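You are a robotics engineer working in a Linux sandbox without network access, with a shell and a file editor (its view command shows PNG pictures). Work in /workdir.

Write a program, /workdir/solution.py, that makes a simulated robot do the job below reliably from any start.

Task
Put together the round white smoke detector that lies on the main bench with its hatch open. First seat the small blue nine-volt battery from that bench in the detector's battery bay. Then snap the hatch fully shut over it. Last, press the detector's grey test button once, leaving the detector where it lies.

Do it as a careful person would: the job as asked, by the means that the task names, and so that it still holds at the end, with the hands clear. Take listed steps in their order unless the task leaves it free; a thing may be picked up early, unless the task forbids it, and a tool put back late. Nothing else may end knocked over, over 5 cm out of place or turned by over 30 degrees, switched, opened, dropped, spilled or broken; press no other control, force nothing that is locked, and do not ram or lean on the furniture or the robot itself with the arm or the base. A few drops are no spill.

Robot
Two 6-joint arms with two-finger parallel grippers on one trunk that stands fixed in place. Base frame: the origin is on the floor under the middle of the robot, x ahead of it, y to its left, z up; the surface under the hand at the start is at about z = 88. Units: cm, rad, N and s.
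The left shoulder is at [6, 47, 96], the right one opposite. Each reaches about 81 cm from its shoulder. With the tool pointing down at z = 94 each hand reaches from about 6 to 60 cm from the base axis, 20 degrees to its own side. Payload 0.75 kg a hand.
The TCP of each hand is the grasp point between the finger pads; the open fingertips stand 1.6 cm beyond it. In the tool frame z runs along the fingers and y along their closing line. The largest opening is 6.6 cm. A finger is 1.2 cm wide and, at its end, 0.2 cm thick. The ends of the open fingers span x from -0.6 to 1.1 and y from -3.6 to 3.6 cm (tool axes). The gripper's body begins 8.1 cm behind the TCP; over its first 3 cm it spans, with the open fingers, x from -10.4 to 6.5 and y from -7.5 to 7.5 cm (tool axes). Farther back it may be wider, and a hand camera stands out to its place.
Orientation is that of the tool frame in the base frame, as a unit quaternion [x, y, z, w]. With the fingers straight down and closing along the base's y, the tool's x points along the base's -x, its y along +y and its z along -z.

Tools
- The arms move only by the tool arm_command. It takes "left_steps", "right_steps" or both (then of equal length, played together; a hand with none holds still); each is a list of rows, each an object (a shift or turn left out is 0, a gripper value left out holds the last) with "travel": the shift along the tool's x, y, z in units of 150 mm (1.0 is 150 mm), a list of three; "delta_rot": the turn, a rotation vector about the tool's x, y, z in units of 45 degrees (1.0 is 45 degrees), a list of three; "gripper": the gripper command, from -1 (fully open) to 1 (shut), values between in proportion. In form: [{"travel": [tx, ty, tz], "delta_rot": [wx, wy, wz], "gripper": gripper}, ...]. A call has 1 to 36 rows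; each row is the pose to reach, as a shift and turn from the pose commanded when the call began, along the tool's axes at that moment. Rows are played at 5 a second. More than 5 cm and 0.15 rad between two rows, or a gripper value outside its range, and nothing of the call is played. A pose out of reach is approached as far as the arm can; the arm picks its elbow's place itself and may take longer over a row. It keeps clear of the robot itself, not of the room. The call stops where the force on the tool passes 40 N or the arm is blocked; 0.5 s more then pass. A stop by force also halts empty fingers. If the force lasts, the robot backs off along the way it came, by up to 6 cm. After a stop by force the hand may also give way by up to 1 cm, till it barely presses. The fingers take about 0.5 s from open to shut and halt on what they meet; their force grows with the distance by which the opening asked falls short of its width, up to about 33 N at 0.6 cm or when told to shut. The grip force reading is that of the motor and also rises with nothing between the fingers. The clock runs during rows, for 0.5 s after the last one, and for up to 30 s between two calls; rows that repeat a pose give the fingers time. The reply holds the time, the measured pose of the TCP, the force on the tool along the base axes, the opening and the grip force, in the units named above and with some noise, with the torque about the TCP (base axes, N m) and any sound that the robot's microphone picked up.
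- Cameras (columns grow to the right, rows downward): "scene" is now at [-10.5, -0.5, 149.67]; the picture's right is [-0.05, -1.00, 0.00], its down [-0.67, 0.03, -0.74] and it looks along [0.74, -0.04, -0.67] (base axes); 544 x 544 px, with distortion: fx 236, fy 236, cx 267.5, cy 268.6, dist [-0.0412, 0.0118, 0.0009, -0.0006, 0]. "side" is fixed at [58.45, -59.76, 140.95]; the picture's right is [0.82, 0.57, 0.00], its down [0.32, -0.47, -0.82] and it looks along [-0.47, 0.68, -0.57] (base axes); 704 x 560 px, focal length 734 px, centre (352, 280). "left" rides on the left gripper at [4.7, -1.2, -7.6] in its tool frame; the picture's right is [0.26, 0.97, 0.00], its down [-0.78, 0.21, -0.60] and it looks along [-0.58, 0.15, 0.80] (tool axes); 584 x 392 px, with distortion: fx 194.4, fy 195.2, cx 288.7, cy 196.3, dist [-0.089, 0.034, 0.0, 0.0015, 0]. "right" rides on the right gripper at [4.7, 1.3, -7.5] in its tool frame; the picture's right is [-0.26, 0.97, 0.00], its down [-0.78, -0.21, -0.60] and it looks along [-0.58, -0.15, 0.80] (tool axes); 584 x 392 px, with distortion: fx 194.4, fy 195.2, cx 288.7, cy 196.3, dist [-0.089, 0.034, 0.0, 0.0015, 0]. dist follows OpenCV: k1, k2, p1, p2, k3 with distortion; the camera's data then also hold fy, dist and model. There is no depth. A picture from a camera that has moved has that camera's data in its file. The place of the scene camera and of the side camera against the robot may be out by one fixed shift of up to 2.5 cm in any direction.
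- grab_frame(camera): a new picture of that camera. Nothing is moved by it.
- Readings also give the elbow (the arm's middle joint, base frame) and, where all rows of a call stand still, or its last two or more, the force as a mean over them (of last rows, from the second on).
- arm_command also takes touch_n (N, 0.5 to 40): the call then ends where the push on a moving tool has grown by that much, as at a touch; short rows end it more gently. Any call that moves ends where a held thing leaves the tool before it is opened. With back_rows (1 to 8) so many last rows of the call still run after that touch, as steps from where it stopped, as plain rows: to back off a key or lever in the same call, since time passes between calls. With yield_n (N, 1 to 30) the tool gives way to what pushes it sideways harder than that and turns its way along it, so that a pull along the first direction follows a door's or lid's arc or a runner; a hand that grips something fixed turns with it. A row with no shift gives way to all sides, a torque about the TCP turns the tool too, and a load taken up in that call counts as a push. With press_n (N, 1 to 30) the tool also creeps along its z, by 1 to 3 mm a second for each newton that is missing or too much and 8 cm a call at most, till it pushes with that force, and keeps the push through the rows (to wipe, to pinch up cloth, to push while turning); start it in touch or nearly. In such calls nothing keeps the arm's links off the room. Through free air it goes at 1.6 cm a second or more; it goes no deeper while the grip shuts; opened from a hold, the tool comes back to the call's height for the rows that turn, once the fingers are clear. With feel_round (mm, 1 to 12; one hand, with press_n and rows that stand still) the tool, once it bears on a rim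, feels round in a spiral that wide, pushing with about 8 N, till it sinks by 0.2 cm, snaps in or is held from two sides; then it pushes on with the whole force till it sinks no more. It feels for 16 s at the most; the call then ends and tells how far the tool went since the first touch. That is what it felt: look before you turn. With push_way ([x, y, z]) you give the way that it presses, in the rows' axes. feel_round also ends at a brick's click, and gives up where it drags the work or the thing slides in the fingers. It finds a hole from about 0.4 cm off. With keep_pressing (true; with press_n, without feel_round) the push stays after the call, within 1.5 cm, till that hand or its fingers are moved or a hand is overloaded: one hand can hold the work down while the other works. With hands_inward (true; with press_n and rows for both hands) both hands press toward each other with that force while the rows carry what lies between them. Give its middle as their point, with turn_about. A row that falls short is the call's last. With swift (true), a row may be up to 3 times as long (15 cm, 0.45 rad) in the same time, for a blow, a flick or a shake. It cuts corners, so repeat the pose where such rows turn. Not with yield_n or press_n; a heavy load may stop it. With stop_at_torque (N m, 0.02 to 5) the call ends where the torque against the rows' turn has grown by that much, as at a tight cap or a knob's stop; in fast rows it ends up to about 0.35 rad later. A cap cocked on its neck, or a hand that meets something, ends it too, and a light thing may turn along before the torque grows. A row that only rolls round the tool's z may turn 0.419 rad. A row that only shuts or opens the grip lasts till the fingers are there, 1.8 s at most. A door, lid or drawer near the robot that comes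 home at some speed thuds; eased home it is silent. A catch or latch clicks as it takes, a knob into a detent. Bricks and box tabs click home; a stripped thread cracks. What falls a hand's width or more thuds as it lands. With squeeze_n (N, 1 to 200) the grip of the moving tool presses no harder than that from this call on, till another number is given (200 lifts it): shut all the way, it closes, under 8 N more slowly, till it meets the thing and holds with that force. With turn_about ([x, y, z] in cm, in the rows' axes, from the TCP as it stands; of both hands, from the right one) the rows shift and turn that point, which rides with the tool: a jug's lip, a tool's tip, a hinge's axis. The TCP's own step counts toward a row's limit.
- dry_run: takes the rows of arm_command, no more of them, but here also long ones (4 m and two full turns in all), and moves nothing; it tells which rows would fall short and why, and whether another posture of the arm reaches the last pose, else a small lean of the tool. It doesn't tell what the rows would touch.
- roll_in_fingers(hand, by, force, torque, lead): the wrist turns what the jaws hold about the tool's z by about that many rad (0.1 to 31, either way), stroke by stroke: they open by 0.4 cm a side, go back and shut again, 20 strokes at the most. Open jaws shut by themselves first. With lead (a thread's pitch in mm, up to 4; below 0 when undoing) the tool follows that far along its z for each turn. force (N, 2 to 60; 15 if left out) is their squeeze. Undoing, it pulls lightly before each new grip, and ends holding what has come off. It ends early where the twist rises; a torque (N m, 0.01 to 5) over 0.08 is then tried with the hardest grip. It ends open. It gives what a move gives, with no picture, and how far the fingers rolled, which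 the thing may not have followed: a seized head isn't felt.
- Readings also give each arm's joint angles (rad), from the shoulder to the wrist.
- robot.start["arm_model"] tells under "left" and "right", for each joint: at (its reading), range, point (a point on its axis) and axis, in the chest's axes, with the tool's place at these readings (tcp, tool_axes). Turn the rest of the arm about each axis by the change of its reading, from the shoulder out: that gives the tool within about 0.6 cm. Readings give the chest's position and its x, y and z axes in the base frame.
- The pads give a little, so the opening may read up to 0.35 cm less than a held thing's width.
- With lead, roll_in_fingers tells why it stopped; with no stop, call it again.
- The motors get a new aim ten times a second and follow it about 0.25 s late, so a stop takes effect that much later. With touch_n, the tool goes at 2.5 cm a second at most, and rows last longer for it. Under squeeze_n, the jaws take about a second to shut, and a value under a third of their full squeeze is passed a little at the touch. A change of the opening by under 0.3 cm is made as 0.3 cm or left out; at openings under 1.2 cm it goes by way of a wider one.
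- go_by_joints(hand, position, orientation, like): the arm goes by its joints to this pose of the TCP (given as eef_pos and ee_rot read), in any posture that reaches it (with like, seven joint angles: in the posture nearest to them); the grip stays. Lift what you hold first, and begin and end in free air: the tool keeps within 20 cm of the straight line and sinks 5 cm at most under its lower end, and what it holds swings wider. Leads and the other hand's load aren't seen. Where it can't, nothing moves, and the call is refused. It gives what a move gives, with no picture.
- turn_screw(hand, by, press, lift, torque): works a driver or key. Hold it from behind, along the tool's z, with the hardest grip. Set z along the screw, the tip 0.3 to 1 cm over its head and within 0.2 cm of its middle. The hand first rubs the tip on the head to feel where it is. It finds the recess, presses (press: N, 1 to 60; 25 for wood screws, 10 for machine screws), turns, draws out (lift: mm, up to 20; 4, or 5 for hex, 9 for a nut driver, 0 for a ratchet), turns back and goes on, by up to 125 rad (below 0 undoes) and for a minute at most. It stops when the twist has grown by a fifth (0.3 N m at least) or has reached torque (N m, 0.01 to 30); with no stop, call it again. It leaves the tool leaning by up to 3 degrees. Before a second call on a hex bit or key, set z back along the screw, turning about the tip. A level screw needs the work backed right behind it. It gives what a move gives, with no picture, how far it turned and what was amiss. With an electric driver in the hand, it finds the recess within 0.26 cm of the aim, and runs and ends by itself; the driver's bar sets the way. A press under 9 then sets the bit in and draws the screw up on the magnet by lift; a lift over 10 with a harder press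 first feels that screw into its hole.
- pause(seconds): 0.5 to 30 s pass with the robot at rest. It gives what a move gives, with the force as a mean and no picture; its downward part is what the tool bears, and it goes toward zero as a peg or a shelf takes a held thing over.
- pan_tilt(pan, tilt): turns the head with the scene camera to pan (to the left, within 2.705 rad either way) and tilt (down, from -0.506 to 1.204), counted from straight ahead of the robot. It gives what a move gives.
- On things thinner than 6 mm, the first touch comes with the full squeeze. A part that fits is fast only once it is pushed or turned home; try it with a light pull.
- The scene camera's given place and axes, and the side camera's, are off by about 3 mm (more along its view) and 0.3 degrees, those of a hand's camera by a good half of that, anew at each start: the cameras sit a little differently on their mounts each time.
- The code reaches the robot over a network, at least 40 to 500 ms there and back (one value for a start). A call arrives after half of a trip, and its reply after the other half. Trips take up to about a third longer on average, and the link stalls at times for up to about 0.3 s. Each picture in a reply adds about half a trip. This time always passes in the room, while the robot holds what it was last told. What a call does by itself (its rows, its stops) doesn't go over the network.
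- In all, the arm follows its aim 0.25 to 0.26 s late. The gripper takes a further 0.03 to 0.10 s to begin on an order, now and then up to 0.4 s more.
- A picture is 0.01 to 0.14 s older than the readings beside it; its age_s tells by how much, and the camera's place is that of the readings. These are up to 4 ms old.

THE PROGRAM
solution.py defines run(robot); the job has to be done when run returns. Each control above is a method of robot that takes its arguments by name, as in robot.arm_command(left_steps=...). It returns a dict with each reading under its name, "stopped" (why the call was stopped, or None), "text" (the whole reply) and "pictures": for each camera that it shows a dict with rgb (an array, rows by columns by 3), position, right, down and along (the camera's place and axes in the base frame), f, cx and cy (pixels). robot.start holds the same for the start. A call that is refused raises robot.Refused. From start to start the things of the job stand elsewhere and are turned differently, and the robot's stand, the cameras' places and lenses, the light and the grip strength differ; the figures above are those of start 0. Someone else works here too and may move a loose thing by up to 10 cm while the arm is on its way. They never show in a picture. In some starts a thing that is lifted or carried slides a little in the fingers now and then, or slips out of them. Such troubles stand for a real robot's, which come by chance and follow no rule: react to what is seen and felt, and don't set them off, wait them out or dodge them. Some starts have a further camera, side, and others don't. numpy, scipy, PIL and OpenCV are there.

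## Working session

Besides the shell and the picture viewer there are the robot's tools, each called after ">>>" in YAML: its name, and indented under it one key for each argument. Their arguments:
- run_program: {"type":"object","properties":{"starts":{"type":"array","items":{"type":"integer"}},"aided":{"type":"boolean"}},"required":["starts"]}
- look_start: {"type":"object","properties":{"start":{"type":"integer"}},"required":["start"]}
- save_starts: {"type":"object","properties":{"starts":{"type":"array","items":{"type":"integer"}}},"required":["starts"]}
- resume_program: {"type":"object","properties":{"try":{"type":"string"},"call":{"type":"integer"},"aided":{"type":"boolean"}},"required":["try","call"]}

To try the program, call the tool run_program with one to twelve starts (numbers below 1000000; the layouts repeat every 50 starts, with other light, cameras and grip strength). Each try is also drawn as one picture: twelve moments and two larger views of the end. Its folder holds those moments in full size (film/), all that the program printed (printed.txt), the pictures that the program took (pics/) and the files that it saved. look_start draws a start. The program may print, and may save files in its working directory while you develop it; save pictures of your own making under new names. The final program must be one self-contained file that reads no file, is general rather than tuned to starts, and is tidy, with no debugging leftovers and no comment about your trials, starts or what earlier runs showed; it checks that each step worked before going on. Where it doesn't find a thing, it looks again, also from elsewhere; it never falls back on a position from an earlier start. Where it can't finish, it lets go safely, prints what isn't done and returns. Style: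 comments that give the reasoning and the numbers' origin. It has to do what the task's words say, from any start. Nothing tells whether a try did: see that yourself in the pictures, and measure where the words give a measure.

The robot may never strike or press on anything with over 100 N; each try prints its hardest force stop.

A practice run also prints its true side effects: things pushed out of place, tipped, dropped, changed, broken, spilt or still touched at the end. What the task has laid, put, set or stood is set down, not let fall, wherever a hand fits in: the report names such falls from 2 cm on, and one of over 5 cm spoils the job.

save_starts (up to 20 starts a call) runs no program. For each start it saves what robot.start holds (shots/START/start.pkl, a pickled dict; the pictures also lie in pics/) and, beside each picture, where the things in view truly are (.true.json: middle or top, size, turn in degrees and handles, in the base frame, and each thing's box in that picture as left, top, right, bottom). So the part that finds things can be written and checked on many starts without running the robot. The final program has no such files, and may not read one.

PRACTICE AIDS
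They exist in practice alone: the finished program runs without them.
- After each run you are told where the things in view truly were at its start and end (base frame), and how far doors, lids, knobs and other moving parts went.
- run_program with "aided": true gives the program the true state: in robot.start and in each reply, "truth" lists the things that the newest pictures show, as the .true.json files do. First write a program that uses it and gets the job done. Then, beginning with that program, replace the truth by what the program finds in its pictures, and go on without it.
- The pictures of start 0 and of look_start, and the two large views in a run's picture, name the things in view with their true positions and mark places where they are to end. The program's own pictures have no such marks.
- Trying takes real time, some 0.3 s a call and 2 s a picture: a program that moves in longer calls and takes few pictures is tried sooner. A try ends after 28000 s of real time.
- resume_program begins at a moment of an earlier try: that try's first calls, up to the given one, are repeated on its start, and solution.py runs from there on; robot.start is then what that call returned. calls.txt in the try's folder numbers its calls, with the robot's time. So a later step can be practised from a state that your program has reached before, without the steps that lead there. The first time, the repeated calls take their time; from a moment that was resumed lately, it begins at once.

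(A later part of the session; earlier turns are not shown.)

```bash
cd /workdir && cat src/30_arm.py
```

```text
# ---------------------------------------------------------------------------
# The arms
# ---------------------------------------------------------------------------

OPEN = 6.6                            # largest finger opening
TIP = np.array([0.3, 0.0, 1.6])       # middle of the fingertips' end edges, tool frame
JOINTS = [0, 1, 3, 4, 5, 6]           # the third of the seven readings is no joint
WRIST = 20.0                          # from the TCP back to the wrist's centre

# Friction makes a joint stand still till its command is this far ahead (rad), and the
# servos yield this much to a torque (rad per N m); both from sweeps of each joint.
PLAY = np.array([1.6, 17.0, 5.5, 2.0, 4.0, 2.5]) * 1e-3
YIELD = np.array([4.0, 6.7, 3.2, 7.0, 7.0, 7.0]) * 1e-3
IDLE_TORQUE = np.array([0.0, 0.73, 0.0, 0.0, 0.0, 0.0])


def pointing(tip, yaw, tilt=0.0, roll=0.0):
    """The tool's pose with its fingertips at tip and its x (the camera's side) towards yaw.

    With tilt the fingers lean towards that side, which lengthens the reach that way
    and brings the camera over the fingertips; roll leans them across it. In degrees.
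    """
    yaw, tilt, roll = np.radians([yaw, tilt, roll])
    T = flat(*tip, yaw) @ pose(rotvec=(np.pi, 0, 0))
    return T @ pose(rotvec=(0, tilt, 0)) @ pose(rotvec=(roll, 0, 0)) @ pose(-TIP)


class Link:
    """The robot, with its latest readings and a count of the clicks it has heard."""

    def __init__(self, robot):
        self.robot, self.reading, self.clicks = robot, robot.start, 0
        self.model = robot.start['arm_model']

    def call(self, name, **arguments):
        try:
            reply = getattr(self.robot, name)(**arguments)
        except self.robot.Refused as refusal:
            raise Trouble(f'{name} was refused: {refusal}') from refusal
        if 'clock' in reply:
            self.reading = reply
        self.clicks += 'click' in str(reply.get('heard'))
        return reply

    def picture(self, camera):
        return self.call('grab_frame', camera=camera)['pictures'][camera]


class Arm:
    """Kinematics and moves of one arm."""

    def __init__(self, link, name):
        self.link, self.name = link, name
        model = link.model[name]
        chest = np.eye(4)
        chest[:3, :3] = np.transpose(link.reading['chest axes'])
        chest[:3, 3] = link.reading['chest position']
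        self.zero = np.array(model['at'])[JOINTS]
        self.limits = np.array(model['range'])[JOINTS].T
        self.points = apply(chest, np.array(model['point'])[JOINTS])
        self.axes = unit(np.array(model['axis'])[JOINTS] @ chest[:3, :3].T)
        self.tool = chest @ pose(model['tcp'], Rot.from_matrix(np.transpose(model['tool_axes'])).as_rotvec())
        self.shoulder, elbow, wrist = self.points[[1, 2, 4]]
        self.upper, self.lower = norm(elbow - self.shoulder), norm(wrist - elbow)
        self.handed = -np.sign(self.axes[5] @ self.tool[:3, 2])     # the wrists count their roll opposite ways
        self.lead = np.zeros(6)       # how far each joint's command is ahead of the joint
        self.skew = np.eye(3)         # how the tool is truly turned against its reading

    def get(self, key):
        return self.link.reading[f'{self.name}_{key}']

    def pose(self):
        return turned(pose(self.get('eef_pos'), Rot.from_quat(self.get('ee_rot')).as_rotvec()), self.skew)

    def gap(self):
        return self.get('finger_gap')

    def joints(self):
        # The tool's pose is read more finely than the joint angles are.
        return self.solve(self.pose(), np.array(self.get('joint angles'))[JOINTS])

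    def forward(self, q):
        """The tool's pose and the Jacobian at joint angles q."""
        T, axes, points = np.eye(4), [], []
        turns = Rot.from_rotvec(self.axes * (q - self.zero)[:, None]).as_matrix()
        for axis, point, R in zip(self.axes, self.points, turns):
            axes.append(T[:3, :3] @ axis)
            points.append(apply(T, point))
            link = np.eye(4)
            link[:3, :3], link[:3, 3] = R, point - R @ point
            T = T @ link
        T = T @ self.tool
        return turned(T, self.skew), np.vstack([np.cross(axes, T[:3, 3] - points).T, np.transpose(axes)])

    def solve(self, T, q):
        """Joint angles near q that bring the tool to T, or as near as they can."""
        weight = np.array([1, 1, 1, WRIST, WRIST, WRIST])
        for _ in range(40):
            at, jacobian = self.forward(q)
            error = np.r_[T[:3, 3] - at[:3, 3], rotvec_of(T @ inv(at))] * weight
            if norm(error) < 2e-3:
                break
            A = jacobian * weight[:, None]
            step = np.linalg.solve(A.T @ A + 0.3 * np.eye(6), A.T @ error)
            q = q + step * min(1.0, 0.5 / np.abs(step).max())
            q[:5] = np.clip(q[:5], *self.limits[:, :5])
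        return q

    def bends(self, T):
        """With the tool at T, elbow up: the cm left to stretch, and the wrist's pitch and roll."""
        T = turned(T, self.skew.T)
        out = T[:3, 3] - WRIST * T[:3, 2] - self.shoulder
        span, way = norm(out), unit(out)
        along = min((span ** 2 + self.upper ** 2 - self.lower ** 2) / (2 * span), self.upper)
        forearm = unit(out - along * way - np.sqrt(self.upper ** 2 - along ** 2) * unit(UP - way[2] * way))
        x, y, z = forearm @ T[:3, :3]
        return self.upper + self.lower - span, np.arccos(np.clip(z, -1, 1)), np.arctan2(-y, -x) * self.handed

    def ease(self, T):
        """How far T is inside the arm's limits, in cm; a wrist angle counts by the hand's length."""
        slack, pitch, roll = self.bends(T)
        # A wrist that is nearly straight would have to spin for small turns of the tool.
        return min(slack, WRIST * min(self.limits[1, 4] - pitch, pitch - 0.3, self.limits[1, 5] - abs(roll)))

    def within_reach(self, T, slack=2.0):
        """T, drawn in towards the shoulder as far as need be."""
        out = T[:3, 3] - WRIST * T[:3, 2] @ self.skew - self.shoulder
        most = np.sqrt(max((self.upper + self.lower - slack) ** 2 - out[2] ** 2, 0))
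        return shifted(T, -unit(out * (1, 1, 0)) * max(norm(out[:2]) - most, 0))

    def line(self, q0, target, speed, bulge=np.zeros(3)):
        """Joint angles, row by row, from q0 along a straight or bulging line of the TCP to target."""
        here = self.forward(q0)[0]
        if norm(rotvec_of(inv(here) @ target)) < 0.4 and norm(target[:3, 3] - here[:3, 3]) < 15:
            q1 = self.solve(target, q0)
        else:
            # The wrist may have to roll the long way round, as it can't pass its stop.
            q1 = self.solve(target, np.r_[self.zero[:5], self.bends(target)[2]])
            q1[5] = wrapped(q1[5])
        q1[5] = np.clip(q1[5], *self.limits[:, 5])
        way = self.forward(q1)[0][:3, 3] - here[:3, 3]
        # Five rows a second, of which none may turn by more than 0.15 rad.
        turn = abs((q1 - q0)[5]) + np.abs(q1 - q0)[[0, 3]].sum() + abs((q1 - q0)[[1, 2, 4]].sum())
        count = int(np.ceil(max((norm(way) + 2 * norm(bulge)) * 5 / speed, turn / 0.12, 1)))
        path = []
        for s in np.arange(1, count) / count:
            q = q0 + s * (q1 - q0)
            T = self.forward(q)[0]
            T[:3, 3] = here[:3, 3] + s * way + min(1, 4 * s, 4 - 4 * s) * bulge
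            path.append(self.solve(self.within_reach(T, 0.3), q))
        return path + [q1]

    def feel_lead(self):
        """Each joint's lead from the force reading, which is that of the motors' torques."""
        T, jacobian = self.forward(self.joints())
        jacobian[:3] += np.cross(jacobian[3:].T, -WRIST * T[:3, 2] @ self.skew).T
        force = self.link.reading.get(f'{self.name}_mean force', self.get('ft_force'))
        torque = jacobian.T @ np.r_[np.array(force) / 100, self.get('ft_torque')]
        return (IDLE_TORQUE - torque) * YIELD

    def commands(self, path):
        """The commands for a joint path, each leading its joint by the joint's play."""
        commands = [path[0] + self.lead]
        for before, q in zip(path, path[1:]):
            self.lead = np.where(np.abs(q - before) > 5e-4, PLAY * np.sign(q - before), self.lead)
            commands.append(q + self.lead)
        return commands

    def play(self, commands, gap=None):
        """Play joint commands, of which the first stands now. Returns why it was stopped, or None."""
        poses = [turned(self.forward(commands[0])[0], self.skew.T)]
        for q in commands[1:]:
            last = poses[-1]
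            step = inv(last) @ turned(self.forward(q)[0], self.skew.T)
            # A row may take 5 cm and 0.15 rad at the most.
            parts = int(max(norm(step[:3, 3]) / 4.5, norm(rotvec_of(step)) / 0.14)) + 1
            poses += [last @ pose(step[:3, 3] * s, rotvec_of(step) * s)
                      for s in np.arange(1, parts + 1) / parts]
        for first in range(0, len(poses) - 1, 34):
            origin = inv(poses[first])
            rows = [self.row(origin @ T, gap) for T in poses[first + 1:first + 35]]
            # Repeating the last row lets the arm arrive and gives a mean of the force.
            stopped = self.send(rows + rows[-1:] * 2)
            if stopped:
                return stopped
        return None

    def send(self, rows):
        reply = self.link.call('arm_command', **{f'{self.name}_steps': rows})
        self.lead[:3] = self.feel_lead()[:3]
        return reply['stopped']

    @staticmethod
    def row(step, gap=None):
        row = {'travel': (step[:3, 3] / 15).tolist(),
               'delta_rot': (rotvec_of(step) / (np.pi / 4)).tolist()}
        if gap is not None:
            row['gripper'] = float(np.clip(1 - 2 * gap / OPEN, -1, 1))
        return row

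    def move(self, *targets, speed, gap=None):
        """Go through these poses at speed (cm/s). Returns why it was stopped, or None."""
        path = [self.joints()]
        for target in targets:
            path += self.line(path[-1], target, speed)
        return self.play(self.commands(path), gap)

    def press(self, T, forces):
        """Touch at the pose T and bear down with each force in turn (N), till something clicks.

        Aiming below the contact would push at a slant, since the arm is softer one way than
        another, and drag a light thing along. So each joint's command is put ahead by
        just what a vertical force makes that joint yield.
        """
        start = self.joints()
        path = [start] + self.line(start, T, speed=2.5)
        commands, jacobian = self.commands(path), self.forward(path[-1])[1]
        give = -YIELD * (jacobian[2] + np.cross(jacobian[3:].T, T[:3, :3] @ TIP)[:, 2]) / 100
        for before, force in zip((0, *forces), forces):
            # About 5 N go into the shoulder's friction.
            commands += [path[-1] + give * (share + 5) for share in np.linspace(before, force, 4)[1:]]
            self.lead = commands[-1] - path[-1]
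            if self.play(commands) or self.link.clicks:
                return
            commands = commands[-1:]

    def lift(self, height):
        return self.move(self.within_reach(shifted(self.pose(), height * UP), 0.3), speed=6)

    def grip(self, gap):
        self.send([self.row(np.eye(4), gap)] * 3)


class Hand(Arm):
    """An arm with its camera."""

    def __init__(self, link, name):
        super().__init__(link, name)
        # The camera sits a little off its given place; the fingertips in its picture tell how.
        picture = self.picture()
        self.mount = inv(self.pose()) @ camera_pose(picture)
        view, marks = View(picture, self.mount), finger_edges(self.gap())
        T = view.fit(lambda eye: marks, np.eye(4), (0.3, 0.3, 0.3, 0.2, 0.2, 0.2), (14, 8, 4, 2, 2))
        if view.score(lambda eye: marks, T) > 0.7:
            self.mount = inv(T) @ self.mount

    def picture(self):
        return self.link.picture(self.name)

    def view(self, picture):
        T = self.pose()
        return View(picture, T @ self.mount).behind(finger_solids(self.gap()), T)

    def level_by(self, T):
        """Correct the tool's reading by the lean that a level thing seems to have; returns its pose."""
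        seen = inv(self.pose()) @ T
        self.skew = tipping(T[:3, 2], UP) @ self.skew
        return self.pose() @ seen

    def vantages(self, place, height):
        """Poses, best first, with the fingertips at height and place in sight between them."""
        sight, roll = unit(TIP - self.mount[:3, 3]), self.bends(self.pose())[2]
        options = []
        for yaw, tilt in itertools.product(range(0, 360, 20), (42, 25, 10, -10)):
            T = pointing(place, yaw, tilt)
            ray = T[:3, :3] @ sight
            T = shifted(T, ray * (height - place[2]) / ray[2])
            # The picture is wide enough for a hand that falls up to 8 cm short.
            near = self.within_reach(T, 2.5)
            short = norm(near[:3, 3] - T[:3, 3])
            if short < 8 and self.ease(near) > 2:
                # Straight down, a glossy top glares; far aslant, it's small. Rolling the wrist takes time.
                slant = abs(np.arccos(-ray[2]) - 0.3)
                options.append((6 * slant + short + abs(self.bends(near)[2] - roll), near))
        return [T for _, T in sorted(options, key=lambda option: option[0])]
```

```bash
cd /workdir && sed -n 1,420p src/40_job.py
```

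```text
# ---------------------------------------------------------------------------
# The job
#
# One hand works at a time. The things' poses are kept as that hand last saw
# them, so that the errors of its readings cancel when it goes for them; the
# last centimetres are always steered by a fresh picture.
# ---------------------------------------------------------------------------

CLEAR = 14.0                          # over the bench: the open hatch's 10.5 cm and some air
HEAD_POSES = ((0.0, 0.95), (-0.5, 0.8), (0.5, 0.8))
SWEEP = [np.array([x, y, BENCH]) for y in (-15, 15, -40, 40) for x in (32, 48)]

# A grip is the tool's pose in the battery's frame, with the width between the pads.
# The bay leaves no room for fingers, and the open hatch none for a hand over it, so the
# battery goes in held by its ends, with the hand leaning back from the hatch.
BAY_GRIPS = [(pointing((0, 0, 0.1), 90, tilt), BATTERY[0]) for tilt in (25, 33)]
BENCH_GRIPS = [(pointing((0, 0, 0), yaw, tilt), BATTERY[0] if yaw % 180 else BATTERY[1])
               for yaw in (0, 180, 90, 270) for tilt in (0, 14, 27, -14)]

# The battery's way in, in the detector's frame, and how far it may be off at each pose:
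# lengthwise, crosswise and in height. It passes 0.7 cm over the rim and ends with its plain
# end 0.3 cm from the wall, its studs over the springs' slopes and its rounded lower edges
# well inside the rim, where they can't catch and roll it over.
WAY_IN = [(flat(0.3, -8.3, 5.15), (1.5, 1.5, 0.7)),
          (flat(0.3, -2.0, 5.1), (0.27, 0.22, 0.7)),
          (flat(0.3, -2.0, 3.9), (0.35, 0.28, 0.23))]
# Let go there, it drops at its plain end, and its studs come to rest on the springs.
ON_SPRINGS = pose((0.6, -2.0, 3.1), (0, np.radians(-28), 0))


def opening(width):
    """Room enough for the arm's play of 0.5 cm either way, and little more, lest a finger meet something."""
    return min(width + 1.9, OPEN)


class Workplace:
    """Two hands and a head at the bench: getting about, and finding the things."""

    def __init__(self, robot):
        self.link = Link(robot)
        self.hands = [Hand(self.link, name) for name in ('left', 'right')]
        self.away = list(self.hands)              # the hands that are not parked
        self.hand = None                          # the one at work
        self.shape = Detector(HATCH_OPEN)         # the detector as it was last seen
        self.shapes = [self.shape]                # and as it may be by now
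        self.detector = self.battery = None       # their poses
        self.neighbours = np.zeros((0, 3))        # points on things that lie close to the battery
        self.held = None                          # the battery in the tool's frame, while it is gripped
        self.scene = self.bench = None            # the head's picture, and the bare wood in it
        self.offset = np.zeros(3)                 # from where the head sees a thing to where a hand does

    def level(self):
        """The bench's height."""
        return BENCH if self.detector is None else self.detector[2, 3]

    def clearance(self, T, gap, load=()):
        """The room between the detector and a hand at T; the fingers need 1 cm less than the rest."""
        points = apply(inv(T) @ self.detector, self.shape.points)
        return min([solid.distance(points).min() for solid in [*HAND_BODY, *load]]
                   + [solid.distance(points).min() + 1 for solid in finger_solids(gap)])

    def margin(self, hand, T, gap):
        """By how many cm a pose has more than 2 cm of reach and 1.2 cm of room to spare."""
        ease = hand.ease(T) - 2.0
        if ease < -2:
            return ease
        # A neighbour is low, and can only be in the way of the fingertips, which need 0.4 cm.
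        beside = min(solid.distance(apply(inv(T), self.neighbours)).min(initial=9) for solid in finger_solids(gap))
        return min(ease, self.clearance(T, gap) - 1.2, 2 * (beside - 0.4))

    def go(self, *targets, speed, gap=None):
        """A move that should meet nothing."""
        stopped = self.hand.move(*targets, speed=speed, gap=gap)
        if stopped:
            raise Trouble(f'the {self.hand.name} hand was stopped: {stopped}')

    def raised(self, T):
        """T, with the fingertips over the top of everything."""
        return self.hand.within_reach(shifted(T, max(self.level() + CLEAR - apply(T, TIP)[2], 0) * UP))

    def fly(self, target, gap=OPEN):
        """Take the empty hand up, and over to a pose or the place above it."""
        here = self.hand.pose()
        if differs(here, self.raised(here), 1, 180):
            self.go(self.raised(here), speed=15)
        self.go(self.raised(target), speed=20, gap=gap)

    def park(self):
        """Draw the hands back to their own sides, out of the head's view of the bench."""
        while self.away:
            self.hand = self.away[-1]
            self.fly(pointing((24, 0.7 * self.hand.shoulder[1], BENCH + 18), 180))
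            self.away.pop()
        self.hand = None

    def nearest_first(self, place):
        return sorted(self.hands, key=lambda hand: norm(place - hand.shoulder))

    def survey(self, pan, tilt):
        self.park()
        self.link.call('pan_tilt', pan=pan, tilt=tilt)
        picture = self.link.picture('scene')
        self.scene = View(picture, camera_pose(picture))
        self.bench = Bench(self.scene)

    def pictures(self, hand, place, count):
        """Pictures of a place by this hand, each from another side."""
        eyes = []
        for T in hand.vantages(place, self.level() + CLEAR):
            eye = (T @ hand.mount)[:3, 3]
            if len(eyes) < count and all(norm(eye - other) > 8 for other in eyes):
                eyes.append(eye)
                if hand is not self.hand:
                    self.park()
                    self.hand, self.away = hand, [hand]
                self.fly(T)
                yield hand.picture()

    def recognise(self, view, find):
        """Take the detector's pose and shape from the best of the fits that find gives; say if there is one."""
        fits = [(shape, find(view, shape)) for shape in self.shapes]
        fits = [(shape, T) for shape, T in fits if T is not None]
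        if fits:
            self.shape, found = max(fits, key=lambda fit: view.score(fit[0].edges, fit[1]))
            self.detector = self.hand.level_by(found)
        return bool(fits)

    def inspect_detector(self, hand, place):
        """Put this hand to work by having it find the detector at a place."""
        return any(self.recognise(hand.view(picture), find_detector)
                   for picture in self.pictures(hand, place + 3 * UP, 2))

    def locate_detector(self, hand):
        """Look where it last was, with this hand; else where the head sees it; else all over."""
        if hand and self.detector is not None and self.inspect_detector(hand, self.detector[:3, 3]):
            return
        for head in HEAD_POSES:
            self.survey(*head)
            # The hand on the battery's side is needed first, so it may as well look first.
            patches = spot_batteries(self.scene, BENCH + 1)
            for disc in spot_discs(self.scene)[:2]:
                place = np.r_[disc[:2, 3], BENCH]
                for hand in self.nearest_first((patches + [disc])[0][:3, 3]):
                    if self.inspect_detector(hand, place):
                        # The head's camera is out by 2.5 cm at most, and the arm by about 1 cm.
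                        if norm(self.detector[:3, 3] - place) < 4.5:
                            self.offset = self.detector[:3, 3] - place
                        return
        if not any(self.inspect_detector(self.nearest_first(place)[0], place) for place in SWEEP):
            raise Impasse('no smoke detector was found')

    def battery_places(self):
        """Where to look for the battery, the likeliest place first."""
        if self.battery is None:
            yield from (T[:3, 3] + self.offset for T in spot_batteries(self.scene, BENCH + 1)[:2])
        else:
            yield self.battery[:3, 3]
        for head in HEAD_POSES:
            self.survey(*head)
            yield from (T[:3, 3] + self.offset for T in spot_batteries(self.scene, BENCH + 1)[:2])
        yield apply(self.detector, SEAT[:3, 3])
        yield from SWEEP

    def locate_battery(self):
        for place in self.battery_places():
            place = np.r_[place[:2], self.level() + 1]
            able = [hand for hand in self.nearest_first(place) if hand.vantages(place, self.level() + CLEAR)]
            if not able:
                continue
            if self.hand not in able:
                self.locate_detector(able[0])
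            for picture in self.pictures(self.hand, place, 2):
                self.see_detector(picture)
                view = self.hand.view(picture).behind(self.shape.solids, self.detector)
                found = find_battery(view, self.level() + 1.5)
                if found is not None:
                    self.battery, self.neighbours = found, find_neighbours(view, found, self.detector)
                    return
        raise Impasse('no battery was found')

    def see_detector(self, picture):
        """Bring the detector's pose up to date, if it's near and enough of it shows."""
        # From farther off, the error of the arm's reading would outweigh what the picture tells.
        if norm(self.hand.pose()[:2, 3] - self.detector[:2, 3]) > 16:
            return False
        view = self.hand.view(picture)
        if self.battery is not None:
            view = view.behind([BATTERY_BOX], self.battery)
        return self.recognise(view, functools.partial(follow_detector, guess=self.detector))

    def look(self, *guesses):
        """See the battery again, and say whether the detector was seen with it."""
        picture = self.hand.picture()
        both = self.see_detector(picture)
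        view = self.hand.view(picture).behind(self.shape.solids, self.detector)
        if self.held is None:
            found = follow_battery(view, [self.detector @ guess for guess in guesses] or [self.battery], 2.5)
            if found is None:
                raise Trouble('the battery is not in sight')
            self.neighbours = find_neighbours(view, found, self.detector)
        else:
            expected = self.hand.pose() @ self.held
            found = follow_battery(view, [expected], 0.9)
            if found is None:
                return False
            # Seen face on, its lean is good to 3 degrees only: a small change counts by a third.
            if not differs(found, expected, 0.5, 7):
                found = turned(found, tipping(found[:3, 2], unit(found[:3, 2] + 2 * expected[:3, 2])))
            self.held = inv(self.hand.pose()) @ found
        self.battery = found
        return both


class Job(Workplace):
    def __init__(self, robot):
        super().__init__(robot)
        self.misses = []                          # grips that have failed

    def persist(self, step, tries):
        """Do a step. After a trouble let go, find the detector afresh and begin the step again."""
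        self.link.clicks = 0
        for attempt in range(1, tries + 1):
            try:
                if attempt > 1 or self.hand is None:
                    self.locate_detector(self.hand)
                return step()
            except Trouble as trouble:
                if attempt == tries:
                    raise Impasse(trouble) from trouble
                print(f'Trying again: {trouble}.')
                self.let_go()

    def let_go(self):
        """Put the battery down if it is held, and get the fingers clear."""
        with contextlib.suppress(Trouble):
            if self.held is not None:
                self.carry(levelled(self.battery, max(self.battery[2, 3], self.level() + RIM + 1.5)), speed=4)
                here, tool = self.battery[:3, 3], inv(self.held)
                goals = [flat(*place, yaw_of(self.battery)) for place in self.spots()]
                self.set_down(max(goals, default=self.battery, key=lambda goal: min(
                    self.margin(self.hand, goal @ tool, OPEN), 1) - 0.05 * norm(goal[:3, 3] - here)))
        with contextlib.suppress(Trouble):
            if self.held is not None:
                self.release(OPEN)
            if self.hand:
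                self.hand.lift(3)

    # ----- Planning the battery's moves -----

    def lying(self):
        """The battery's pose, levelled unless it clearly leans: a small lean is an error of sight."""
        return levelled(self.battery, self.battery[2, 3]) if lean_of(self.battery) < 10 else self.battery

    def best_way_in(self, battery):
        """The margin, hand and grip that best take the battery from this pose into the bay."""
        options = []
        for hand, (grip, width) in itertools.product(self.hands, BAY_GRIPS):
            margin = min(hand.ease(self.detector @ goal @ grip) for goal, _ in WAY_IN[:2]) - 2.0
            if margin > -2:
                margin = min(margin, self.margin(hand, battery @ grip, OPEN), 2.0)
            options.append((margin - self.doubt(hand, grip), hand, (grip, width)))
        return max(options, key=lambda option: option[0])

    def doubt(self, hand, grip):
        """The extra margin wanted for a hand that hasn't seen the things yet, or a grip that has failed."""
        return 0.7 * (hand is not self.hand) + sum(hand is h and grip is g for h, g in self.misses)

    def spots(self):
        """Bare places near the detector where the battery can be put down."""
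        places = self.bench.spots(room=5.0) + self.offset
        places[:, 2] = self.level() + BATTERY[2] / 2
        away = norm(places - self.detector[:3, 3], axis=1)
        return places[(away > RADIUS + 4) & (away < 24)]

    def plan(self):
        """The hand, grip and goal of the next move; the goal None is the bay.

        Where no hand can take the battery straight there, one first lays it where, and
        turned so that, one can.
        """
        battery = self.lying()
        margin, hand, grip = self.best_way_in(battery)
        if margin > 0:
            return hand, grip, None
        options = [(margin, hand, grip, None)]
        goals = [flat(*place, yaw) for place in self.spots() for yaw in np.radians(np.arange(0, 360, 20))]
        goals = [(self.best_way_in(goal), goal) for goal in goals]
        for hand, (grip, width) in itertools.product(self.hands, BENCH_GRIPS):
            start = battery @ grip
            first = min(self.margin(hand, start, opening(width)), 2.0) - self.doubt(hand, grip)
            for (onward, next_hand, (next_grip, _)), goal in goals:
                if min(first, onward) > max(margin + 0.7, -1.5):
                    least = min(first, onward, self.margin(hand, goal @ grip, opening(width)))
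                    # Of equally safe moves take the short one, with little rolling of the wrists.
                    rolls = (hand.bends(goal @ grip)[2] - hand.bends(start)[2],
                             next_hand.bends(self.detector @ next_grip)[2] - next_hand.bends(goal @ next_grip)[2])
                    way = norm(goal[:3, 3] - battery[:3, 3]) + 2 * norm(goal[:3, 3] - self.detector[:3, 3])
                    effort = 0.01 * way + 0.1 * np.abs(rolls).sum() + 0.05 * width + 0.01 * (180 - lean_of(grip))
                    options.append((least + 1.5 - effort, hand, (grip, width), goal))
        score, hand, grip, goal = max(options, key=lambda option: option[0])
        if score < -1.5:
            raise Trouble('no hand can get at the battery and on to the bay')
        return hand, grip, goal

    def skirt(self, start, targets, speed, heights=(0,)):
        """A joint path for the loaded hand that swerves round the detector, or None if there is none."""
        hand, path, load = self.hand, [start], [BATTERY_BOX.moved(self.held)]
        for target in targets:
            aside = unit(((hand.forward(path[-1])[0] + target) / 2 - self.detector)[:3, 3] * (1, 1, 0))
            # Midway through a long roll of the wrist the battery hangs aslant, up to 1.5 cm lower.
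            dip = 1.2 * (abs(hand.bends(target)[2] - path[-1][5]) > 2.5)
            for height, swerve in itertools.product(heights, (0, 2.5, 5)):
                leg = hand.line(path[-1], target, speed, (height + dip) * UP + swerve * aside)
                room = [self.clearance(hand.forward(q)[0], hand.gap(), load) for q in path[-1:] + leg]
                if min(room) >= min(1.5, room[0] - 0.3, room[-1] - 0.3):
                    path += leg
                    break
            else:
                return None
        return path

    def route(self, target, speed):
        """A joint path for the loaded hand. It keeps low if it can, lest a slip be a long fall."""
        hand, here, start = self.hand, self.hand.pose(), self.hand.joints()
        if not differs(here, target, 9, 25):
            return [start] + hand.line(start, target, speed)
        # If turning on the way would swing the hand into the hatch, it turns at a place with room.
        places = [here[:3, 3]] + [np.r_[place[:2], here[2, 3]] for place in self.spots()]
        places.sort(key=lambda place: norm(place - here[:3, 3]) + norm(place - target[:3, 3]))
        stops = ([shifted(T, place - T[:3, 3]) for T in (here, target)] for place in places)
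        stops = (pair for pair in stops if all(hand.ease(T) > 1 and self.clearance(T, OPEN) > 1.8 for T in pair))
        for stop in itertools.chain([[]], itertools.islice(stops, 12)):
            path = self.skirt(start, stop + [target], speed)
            if path:
                return path
        path = self.skirt(start, [target], speed, heights=(2, 5, 11))
        if not path:
            raise Trouble('there is no way past the detector')
        return path

    # ----- Working with the fingertips; places and turns are in the detector's frame -----

    def stance(self, tips, tilts):
        """Have a hand ready that can take its fingertips to all these places; returns its turn."""
        options = []
        for hand, yaw, tilt, roll in itertools.product(self.hands, (90, 270), tilts, (0, 12, -12, 24, -24, 34, -34)):
            turn = pointing((0, 0, 0), yaw, tilt if yaw == 90 else -tilt, roll)
            poses = [self.at(tip, turn) for tip in tips]
            ease = min(hand.ease(T) for T in poses)
            if ease > 0.7 and all(solid.distance(apply(inv(T) @ self.detector, self.shape.points)).min() > 1
                                  for T in poses for solid in HAND_BODY):
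                # Best is upright, with the camera on the far side, and without a change of hands.
                drawbacks = abs(roll) + abs(tilt - tilts[0]) + 30 * (yaw != 90) + 30 * (hand is not self.hand)
                options.append((12 * min(ease, 3) - drawbacks, hand, turn))
        if not options:
            raise Trouble('no hand can reach the detector')
        _, hand, turn = max(options, key=lambda option: option[0])
        if hand is not self.hand and not self.inspect_detector(hand, self.detector[:3, 3]):
            raise Trouble('the detector is not where it was')
        return turn

    def at(self, tip, turn):
        return self.detector @ pose(tip) @ turn

    def hover(self, tip, turn, gap):
        """Bring the fingertips over the detector: straight if that is a short move, else from above."""
        target = self.at(tip, turn)
        if differs(self.hand.pose(), target, 9, 45):
            self.fly(target, gap)
        if differs(self.hand.pose(), target, 0.2, 3) or abs(self.hand.gap() - gap) > 0.3:
            self.go(target, speed=8, gap=gap)

    def push(self, tip, turn, forces, back=2 * UP):
        """Come from back of a place, press down on it with the shut fingers, and come up again."""
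        self.hover(tip + back, turn, gap=0)
        self.hand.press(self.at(tip, turn), forces)
        self.hand.move(self.at(tip + back, turn), speed=5)

    # ----- Step 1: the battery -----

    def seat_battery(self):
        self.locate_battery()
        for _ in range(7):
            if self.in_bay():
                return self.push_home()
            hand, grip, goal = self.plan()
            if hand is not self.hand:
                self.locate_detector(hand)
                continue
            self.pick(*grip)
            if goal is None:
                self.insert()
            else:
                self.set_down(goal)
        raise Trouble('the battery is still not in the bay')

    def pick(self, grip, width):
        """Come down on the battery in stages, with a look at each, and lift it."""
        hand, gap = self.hand, opening(width)
        target = self.lying() @ grip
        least = min(self.margin(hand, target, gap) - 0.5, -0.5)
        self.fly(target, gap)
        for height, speed, leeway in ((3.0, 12, 3.0), (0.0, 5, 1.5), (None, 3, 1.2)):
            self.look()
            before, target = target, self.lying() @ grip
            if differs(before, target, leeway, 20):
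                raise Trouble('the battery is not where it was')
            if height == 3.0 and self.margin(hand, target, gap) < least:
                self.misses.append((hand, grip))
                raise Trouble('there is less room for this grip than it seemed')
            # Within 0.25 cm, the closing fingers centre it by themselves.
            if height is not None or differs(hand.pose(), target, 0.25, 6):
                self.go(shifted(target, (height or 0) * UP), speed=speed)
        hand.grip(0)
        if abs(hand.gap() - width) > 0.45:
            self.misses.append((hand, grip))
            shut_to = hand.gap()
            hand.grip(gap)
```

```bash
cd /workdir && sed -n 421,1000p src/40_job.py
```

```text
            raise Trouble(f'the fingers shut to {shut_to:.1f} cm, not on {width} cm')
        self.held = inv(hand.pose()) @ self.lying()
        self.carry(shifted(self.lying(), 2.5 * UP), speed=6)

    def carry(self, goal, speed):
        """Take the held battery to a pose; see that it is still held, and how."""
        hand, width, target = self.hand, self.hand.gap(), goal @ inv(self.held)
        if hand.ease(target) < 0:
            raise Trouble('the hand cannot reach on with the battery as it is held')
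        stopped = hand.play(hand.commands(self.route(target, speed)))
        self.battery = hand.pose() @ self.held
        if hand.gap() < width - 0.8:
            self.held = None
            raise Trouble('the battery has slipped from the fingers')
        if stopped:
            raise Trouble(f'the {hand.name} hand was stopped: {stopped}')
        return self.look()

    def release(self, gap):
        self.battery, self.held = self.hand.pose() @ self.held, None
        self.hand.grip(gap)

    def set_down(self, goal):
        self.carry(shifted(goal, 2.5 * UP), speed=10)
        # Aim a little into the bench; the soft arm makes that a push of a few newtons.
        self.hand.move(shifted(goal, -0.3 * UP) @ inv(self.held), speed=3)
        self.release(opening(self.hand.gap()))
        self.hand.lift(3)
        self.look()

    def insert(self):
        """Steer the battery into the bay's mouth by pictures that show both, and let it go there."""
        stage = 0
        for _ in range(14):
            goal, leeway = WAY_IN[stage]
            if self.clearance(self.detector @ WAY_IN[-1][0] @ inv(self.held), self.hand.gap()) < 0.6:
                raise Trouble('the battery has turned too far in the fingers')
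            both = self.carry(self.detector @ goal, speed=4 if stage else 10)
            off = inv(self.detector @ goal) @ self.battery
            # The bay is 0.4 cm wider than the battery; a turn takes up room at its ends.
            fits = np.abs(off[:3, 3]) + (0, abs(yaw_of(off)) * BATTERY[0] / 2, 0) < leeway
            if both and fits.all():
                stage += 1
            elif not both or (stage == 2 and not fits[:2].all()):
                stage -= 1
            if stage < 0:
                raise Trouble('the battery and the detector are not both in sight')
            if stage == len(WAY_IN):
                # Opened by 0.6 cm, fingertips that dip below the rim would wedge between the bay's ends.
                self.release(self.hand.gap() + 0.4)
                self.hand.lift(2.5)
                return self.look_into_bay()
        raise Trouble('the battery would not line up with the bay')

    def look_into_bay(self):
        # From in front of the bay, the label doesn't glare.
        tip = (0, -6.5, 6.5)
        self.hover(tip, self.stance([tip], (22, 30)), OPEN)
        if not self.look(ON_SPRINGS, SEAT):
            raise Trouble('the detector is not where it was')

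    def in_bay(self):
        """Whether the battery lies between the bay's walls, with its studs towards the springs."""
        at = inv(self.detector @ SEAT) @ self.battery
        return abs(at[0, 3] - 0.3) < 1 and abs(at[1, 3]) < 0.5 and at[2, 3] < 1.7 and at[0, 0] > 0.7

    def push_home(self):
        """Press the battery's high end down past the springs, harder each time, till it lies flat."""
        # The fingers lean, so they keep towards the far wall. They meet the high end 1.7 cm
        # over this place, and their slanting way draws the battery back off the springs.
        tip, back = np.array([0.9, -1.8, SEAT[2, 3] + BATTERY[2] / 2]), np.array([1.2, 0, 3.0])
        for force in (6, 14, 22, 30):
            self.push(tip, self.stance([tip + back, tip], (22, 30)), [force], back)
            self.look_into_bay()
            if not self.in_bay():
                raise Trouble('the battery has left the bay')
            at = inv(self.detector @ SEAT) @ self.battery
            if at[2, 3] < 0.35 and lean_of(at) < 9:
                return
        raise Trouble('the battery would not go down past the springs')

    # ----- Step 2: the hatch -----

    def shut_hatch(self):
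        # The hinge has friction enough for the hatch to stay at any angle; 10 degrees off, it still fits.
        self.shapes = [Detector(angle) for angle in (0, 20, 40, 60, 80, HATCH_OPEN)]
        if self.shape.angle > 45:
            self.sweep_hatch()
        angle = self.see_hatch()
        # The tab gives the most leverage; on the plate the fingers can't slide off.
        for tip in np.array([(0, -5.7, 3.95), (0, -4.4, 3.7)]):
            if angle < 45 and not self.link.clicks:
                self.push(tip, self.stance([tip + 2 * UP, tip], (10, 0, 20)), (6, 11, 17, 24, 32))
                angle = self.see_hatch()
        # Resting on its catch, it stands under 4 degrees open, too little to see; the click tells.
        if angle > 12 or not self.link.clicks:
            raise Trouble('the hatch has not clicked shut')
        self.shapes = self.shapes[:1]

    def sweep_hatch(self):
        """Hook the shut fingers behind the hatch, and draw it forward and down nearly to its catch."""
        # The arc is inside the plate's 5.5 cm; the way there passes 1.5 cm over and behind the tab.
        angles = np.radians([120, 105, 90, 75, 60, 45, 30, 17, 17])
        arc = zip(HINGE[1] - 4.5 * np.cos(angles), HINGE[2] + 4.5 * np.sin(angles))
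        tips = [(0, y, z) for y, z in [(-2, 12.0), (4.2, 12.0), (4.2, 7.6), *arc, (-3, 9.0)]]
        turn = self.stance(tips, (0, 10))
        self.hover(tips[0], turn, gap=0)
        self.go(*[self.at(tip, turn) for tip in tips[1:]], speed=5)
        self.shape = Detector(20)

    def see_hatch(self):
        """The hatch's angle, seen from above."""
        tip = (0, -2, 9)
        self.hover(tip, self.stance([tip], (20, 10, 30)), OPEN)
        picture = self.hand.picture()
        if not self.see_detector(picture):
            raise Trouble('the detector is not where it was')
        return hatch_angle(self.hand.view(picture), self.detector)

    # ----- Step 3: the button -----

    def press_button(self):
        if self.link.clicks:
            return
        turn = self.stance([BUTTON + 2 * UP, BUTTON], (15, 25, 5))
        self.hover(BUTTON + 2 * UP, turn, gap=0)
        if not self.see_detector(self.hand.picture()):
            raise Trouble('the detector is not where it was')
        # One press: the push only ever grows, till the button clicks, and is not repeated.
        self.push(BUTTON, turn, (3, 7, 13, 21, 32))
        if not self.link.clicks:
            raise Impasse('the test button was pushed but did not click')


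def run(robot):
    job = Job(robot)
    steps = [('seating the battery', job.seat_battery, 8),
             ('shutting the hatch', job.shut_hatch, 3),
             ('pressing the test button', job.press_button, 3)]
    try:
        while steps:
            job.persist(*steps[0][1:])
            steps.pop(0)
        print('Done: the battery is seated, the hatch is shut and the test button has been pressed.')
    except Impasse as impasse:
        print(f'Not done: {", ".join(name for name, *_ in steps)}; {impasse}.')
        job.let_go()
    with contextlib.suppress(Trouble):
        job.park()
```

```bash
cd /workdir && ls runs | tail -30 && cat dev/show.py && cat dev/lib.py && cat dev/wrap.py && cat dev/build.sh && cat dev/calls.py
```

```text
017_start17
017_start18
017_start4
017_start6
017_start8
017_start9
018_start11
018_start13
018_start17
018_start19
018_start20
018_start22
018_start23
018_start24
018_start25
018_start26
018_start27
018_start6
019_start22
019_start28
019_start29
019_start31
019_start32
019_start33
019_start34
019_start35
019_start36
019_start37
019_start38
019_start39
exec(open('/workdir/dev/lib.py').read())
r,s=int(sys.argv[1]),int(sys.argv[2]); want=[int(x)-1 for x in sys.argv[3].split(',')]; what=sys.argv[4] if len(sys.argv)>4 else 'db'
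ims=[]
for i,tag,c,p,v,n,tr in noted(rundir(r,s)):
    if i not in want: continue
    if n is None or what=='raw':
        ims.append(label(cv2.resize(p['rgb'][:, 96:488],(560,560)),f'#{i+1} {tag}')); continue
    sh=Detector(n['angle']); items=[]
    if 'd' in what:
        vv=v.behind([BATTERY_BOX],n['battery']) if n['battery'] is not None else v
        items.append((n['detector'],vv.visible(sh.edges,n['detector'])))
    if 'b' in what and n['battery'] is not None:
        items.append((n['battery'],v.behind(sh.solids,n['detector']).visible(battery_face,n['battery'])))
    ims.append(label(overlay(p['rgb'],v,items,size=560),f'#{i+1} {tag}'))
sheet(ims,min(3,len(ims)))
import glob,pickle,json,sys,time
for _f in sorted(glob.glob('/workdir/src/*.py')): exec(compile(open(_f).read(),_f,'exec'))
np.set_printoptions(precision=2,suppress=True,linewidth=220)
def load(run):
    if not isinstance(run,str): run=glob.glob('/workdir/runs/%03d_*'%run)[0]
    return pickle.load(open(f'{run}/log.pkl','rb'))
def shot(i): return pickle.load(open(f'/workdir/shots/{i}/start.pkl','rb'))
def truth(rep): return {x['name']:x for x in rep['truth']}
def shot_truth(i):
    out={}
    for f in glob.glob(f'/workdir/shots/{i}/pics/*.true.json'):
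        d=json.load(open(f))
        for x in (d if isinstance(d,list) else d.get('things',d)): out[x['name']]=x
    return out
def toolpose(r,h): return pose(r[h+'_eef_pos'],Rot.from_quat(r[h+'_ee_rot']).as_rotvec())
def frames(run,cams=('left','right')):
    st,log=load(run); rd=st; tr=truth(st) if 'truth' in st else {}
    for i,(n,tag,k,rep) in enumerate(log):
        if 'clock' in rep: rd=rep
        if 'truth' in rep: tr={**tr,**truth(rep)}
        for c,p in rep['pictures'].items():
            if c in cams: yield i,tag,c,p,rd,tr
def overlay(rgb,view,items,zoom=3,crop=None,size=None):
    """items: (T, marks)"""
    pts=np.vstack([view.pixels(apply(T,m[:,:3])) for T,m in items if len(m)] or [np.array([[290,190.]])])
    if crop is None:
        lo,hi=pts.min(0),pts.max(0); c=(lo+hi)/2; h=max(hi-lo)/2+12; crop=(c[0],c[1],h)
    cx,cy,h=crop; size=size or int(2*h*zoom); z=size/(2*h)
    M=np.array([[z,0,-(cx-h)*z],[0,z,-(cy-h)*z]])
    im=cv2.warpAffine(rgb,M,(size,size),flags=cv2.INTER_CUBIC)
    for T,m in items:
        if not len(m): continue
        n,f,cl=view.match(T,m,1.5); at=view.pixels(apply(T,m[:,:3]))
        for a,c_ in zip(at,cl):
            p=np.round((M@np.r_[a,1])*16).astype(int)
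            cv2.circle(im,tuple(p),20,(0,200,0) if c_>.4 else (255,0,0),-1,cv2.LINE_AA,4)
    return im
def label(im,t):
    im=np.ascontiguousarray(im).copy(); cv2.putText(im,t,(4,14),0,0.45,(255,0,255),1); return im
def sheet(ims,cols,out='/workdir/dev/a.png',w=None):
    w=w or ims[0].shape[1]; h=int(round(ims[0].shape[0]*w/ims[0].shape[1]))
    ims=[cv2.resize(i,(w,h),interpolation=cv2.INTER_AREA if i.shape[1]>w else cv2.INTER_CUBIC) for i in ims]
    while len(ims)%cols: ims.append(np.zeros_like(ims[0]))
    cv2.imwrite(out,np.vstack([np.hstack(ims[i:i+cols]) for i in range(0,len(ims),cols)])[:,:,::-1])
def rect(rgb,view,T,z,x0,x1,y0,y1,s):
    X,Y=np.meshgrid(np.arange(x0,x1,1/s),np.arange(y1,y0,-1/s))
    uv=view.pixels(apply(T,np.stack([X,Y,np.full_like(X,z)],-1))).astype(np.float32)
    return cv2.remap(rgb,uv,None,cv2.INTER_CUBIC)
_mounts={}
def mount(run,h):
    if (run,h) not in _mounts:
        best=(0,None)
        for i,tag,c,p,rd,tr in list(frames(run,(h,)))[:12]:
            if rd[h+'_finger_gap']<4.4: continue
            M=inv(toolpose(rd,h))@camera_pose(p); v=View(p,M); sh=lambda e: finger_edges(rd[h+'_finger_gap'])
            T=v.fit(sh,np.eye(4),[.3,.3,.3,.2,.2,.2],(14,8,4,2,2)); sc=v.score(sh,T)
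            if sc>best[0]: best=(sc,inv(T)@M)
        _mounts[run,h]=best[1]
    return _mounts[run,h]
def handview(run,h,p,rd,mrun=None):
    Tt=toolpose(rd,h)
    return View(p,Tt@mount(mrun or run,h),[s.moved(Tt) for s in finger_solids(rd[h+'_finger_gap'])])
def bat_truth(tr):
    b=tr['nine-volt battery']; return flat(*b['centre'],np.radians(b['yaw']))
def det_truth(tr):
    b=tr['smoke detector']; return flat(*b['centre'][:2],88,np.radians(b['yaw']))
def rundir(r,s): return '/workdir/runs/%03d_start%d'%(r,s)
def noted(d):
    """yield i, tag, hand, picture, view, note, truth for each noted picture"""
    notes=pickle.load(open(d+'/notes.pkl','rb'))
    mounts={}
    fr=list(frames(d))
    for i,tag,c,p,rd,tr in fr:
        if i in notes and notes[i]['mount'] is not None: mounts[c]=notes[i]['mount']
    last=None
    for i,tag,c,p,rd,tr in fr:
        if i<2 or c not in mounts: continue
        T=toolpose(rd,c)
        if notes.get(i) and notes[i].get('skew') is not None: T=turned(T,notes[i]['skew'])
        v=View(p,T@mounts[c]).behind(finger_solids(rd[c+'_finger_gap']),T); v.tool=T; v.gap=rd[c+'_finger_gap']
        yield i,tag,c,p,v,notes.get(i),tr
def dset(name='set1'): return pickle.load(open('/workdir/dev/%s.pkl'%name,'rb'))
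def eview(e): return View(e['p'],e['tool']@e['mount']).behind(finger_solids(e['gap']),e['tool'])
def eshape(e): return Detector(max(0,e['tr']['battery hatch']['now']))
def ebat(e):
    b=e['tr']['nine-volt battery']; return flat(*b['centre'],np.radians(b['yaw']))@pose(rotvec=(0,-np.radians(b['tilt']) if b['tilt']>9 else 0,0))
def held(e): return 2<e['gap']<4.86 and e['tag'] in('insert','set_down','let_go','pick') and norm(e['tool'][:3,3]-ebat(e)[:3,3])<3.5


# ======================= dev wrapper =======================
import pickle, traceback, time as _time
np.set_printoptions(precision=2, suppress=True, linewidth=200)
_print=print; _lines=[]; _full=[]
def _log(t): _full.append(t)
def print(*a,**k):
    t=' '.join(map(str,a)); _log(t); _lines.append(t[:130])
class Logged:
    def __init__(s, robot):
        s.r=robot; s.start=robot.start; s.Refused=robot.Refused; s.log=[]; s.tag=''; s.truth={}; s.notes={}
    def __getattr__(s,name):
        def f(**k):
            rep=getattr(s.r,name)(**k); s.log.append((name,s.tag,k,rep))
            s.truth.update({x['name']:x for x in rep.get('truth',[])})
            extra={a:b for a,b in rep.items() if not a.startswith(('left_','right_','chest','head')) and a not in ('text','clock','truth','pictures','taken') and 'joints allow' not in a and 'so far' not in a and b}
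            if extra: print('#%d'%len(s.log),s.tag,*extra.values())
            return rep
        return f
    def save(s):
        pickle.dump((s.start,s.log),open('log.pkl','wb')); pickle.dump(s.notes,open('notes.pkl','wb')); open('trace.txt','w').write('\n'.join(_full)+'\n')
def _v(v): return '['+' '.join('%.1f'%x for x in v)+']'
def _p(T): return '-' if T is None else '%s y%.0f l%.0f'%(_v(T[:3,3]),np.degrees(yaw_of(T)),lean_of(T))
def _trace(name):
    f=getattr(Job,name)
    def g(self,*a,**k):
        rb=self.link.robot; old=rb.tag
        if name not in ('look','see_detector','see_hatch','look_into_bay'): rb.tag=name; _log('>> %s #%d t=%.0f'%(name,len(rb.log),self.link.reading['clock']))
        out='raised'
        try:
            out=f(self,*a,**k); return out
        finally:
            rb.tag=old
            if name=='plan' and out!='raised':
                G=out[1][0]; _log('   plan %s yaw %.0f tilt %.0f %s'%(out[0].name,np.degrees(yaw_of(G)),np.degrees(np.arcsin(G[2,0])),_p(out[2])))
            if name in ('look','inspect_detector','locate_battery','see_hatch') or (name=='see_detector' and old in ('press_button',)):
                tr=rb.truth; t=''
                b,d=tr.get('nine-volt battery'),tr.get('smoke detector')
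                if b and d:
                    t='T %s y%.0f l%.0f d %s y%.0f h%.0f'%(_v(apply(inv(flat(*d['centre'][:2],88,np.radians(d['yaw']))),b['centre'])),np.degrees(wrapped(np.radians(b['yaw']-d['yaw']))),b['tilt'],_v(d['centre'][:2]),d['yaw'],tr['battery hatch']['now'])
                rel=None if self.battery is None or self.detector is None else inv(self.detector)@self.battery
                _log(' #%d %s %s=%s g%.1f d %s | %s | %s'%(len(rb.log),self.hand and self.hand.name[0],name[:9],str(out)[:4],self.hand.gap() if self.hand else 0,_p(self.detector)[:-3],_p(rel),t))
                rb.notes[len(rb.log)-1]=dict(battery=self.battery,detector=self.detector,angle=self.shape.angle,held=self.held,mount=self.hand and self.hand.mount,skew=self.hand and self.hand.skew)
    setattr(Job,name,g)
for _n in 'look see_detector inspect_detector locate_battery plan pick insert set_down let_go push_home sweep_hatch see_hatch shut_hatch press_button survey'.split():
    if hasattr(Job,_n): _trace(_n)
_run=run
def run(robot):
    rb=Logged(robot)
    try: _run(rb)
    except Exception: _lines.append(traceback.format_exc()); _log(_lines[-1])
    finally:
        _print('\n'.join(_lines[-14:]))
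        _print('END calls',len(rb.log),'pictures',sum(n=='grab_frame' for n,*_ in rb.log),'clock',[r['clock'] for *_,r in rb.log if 'clock' in r][-1:],'cpu %.0f'%_time.process_time()); rb.save()
#!/bin/bash
cd /workdir; if [ "$1" = final ]; then cat src/*.py > solution.py; else cat src/*.py dev/wrap.py $1 > solution.py; fi; python3 -c "import solution"; wc -l solution.py
exec(open('/workdir/dev/lib.py').read())
d=rundir(int(sys.argv[1]),int(sys.argv[2])); a,b=int(sys.argv[3]),int(sys.argv[4])
st,log=load(d); notes=pickle.load(open(d+'/notes.pkl','rb')); n=None
for i,(name,tag,k,rep) in enumerate(log):
    if i in notes: n=notes[i]
    if not(a<=i+1<=b) or name!='arm_command': continue
    h='left' if 'left_steps' in k else 'right'
    T=turned(toolpose(rep,h),n['skew']); tip=apply(inv(n['detector'])@T,TIP)
    F=np.array(rep.get(h+'_mean force',rep[h+'_ft_force']))@n['detector'][:3,:3]
    print(i+1,tag[:9],h[0],'rows',len(k[h+'_steps']),'tip',tip,'F',F.round(0),'gap',rep[h+'_finger_gap'],rep.get('heard') or '',(rep['stopped'] or '')[:40])
```

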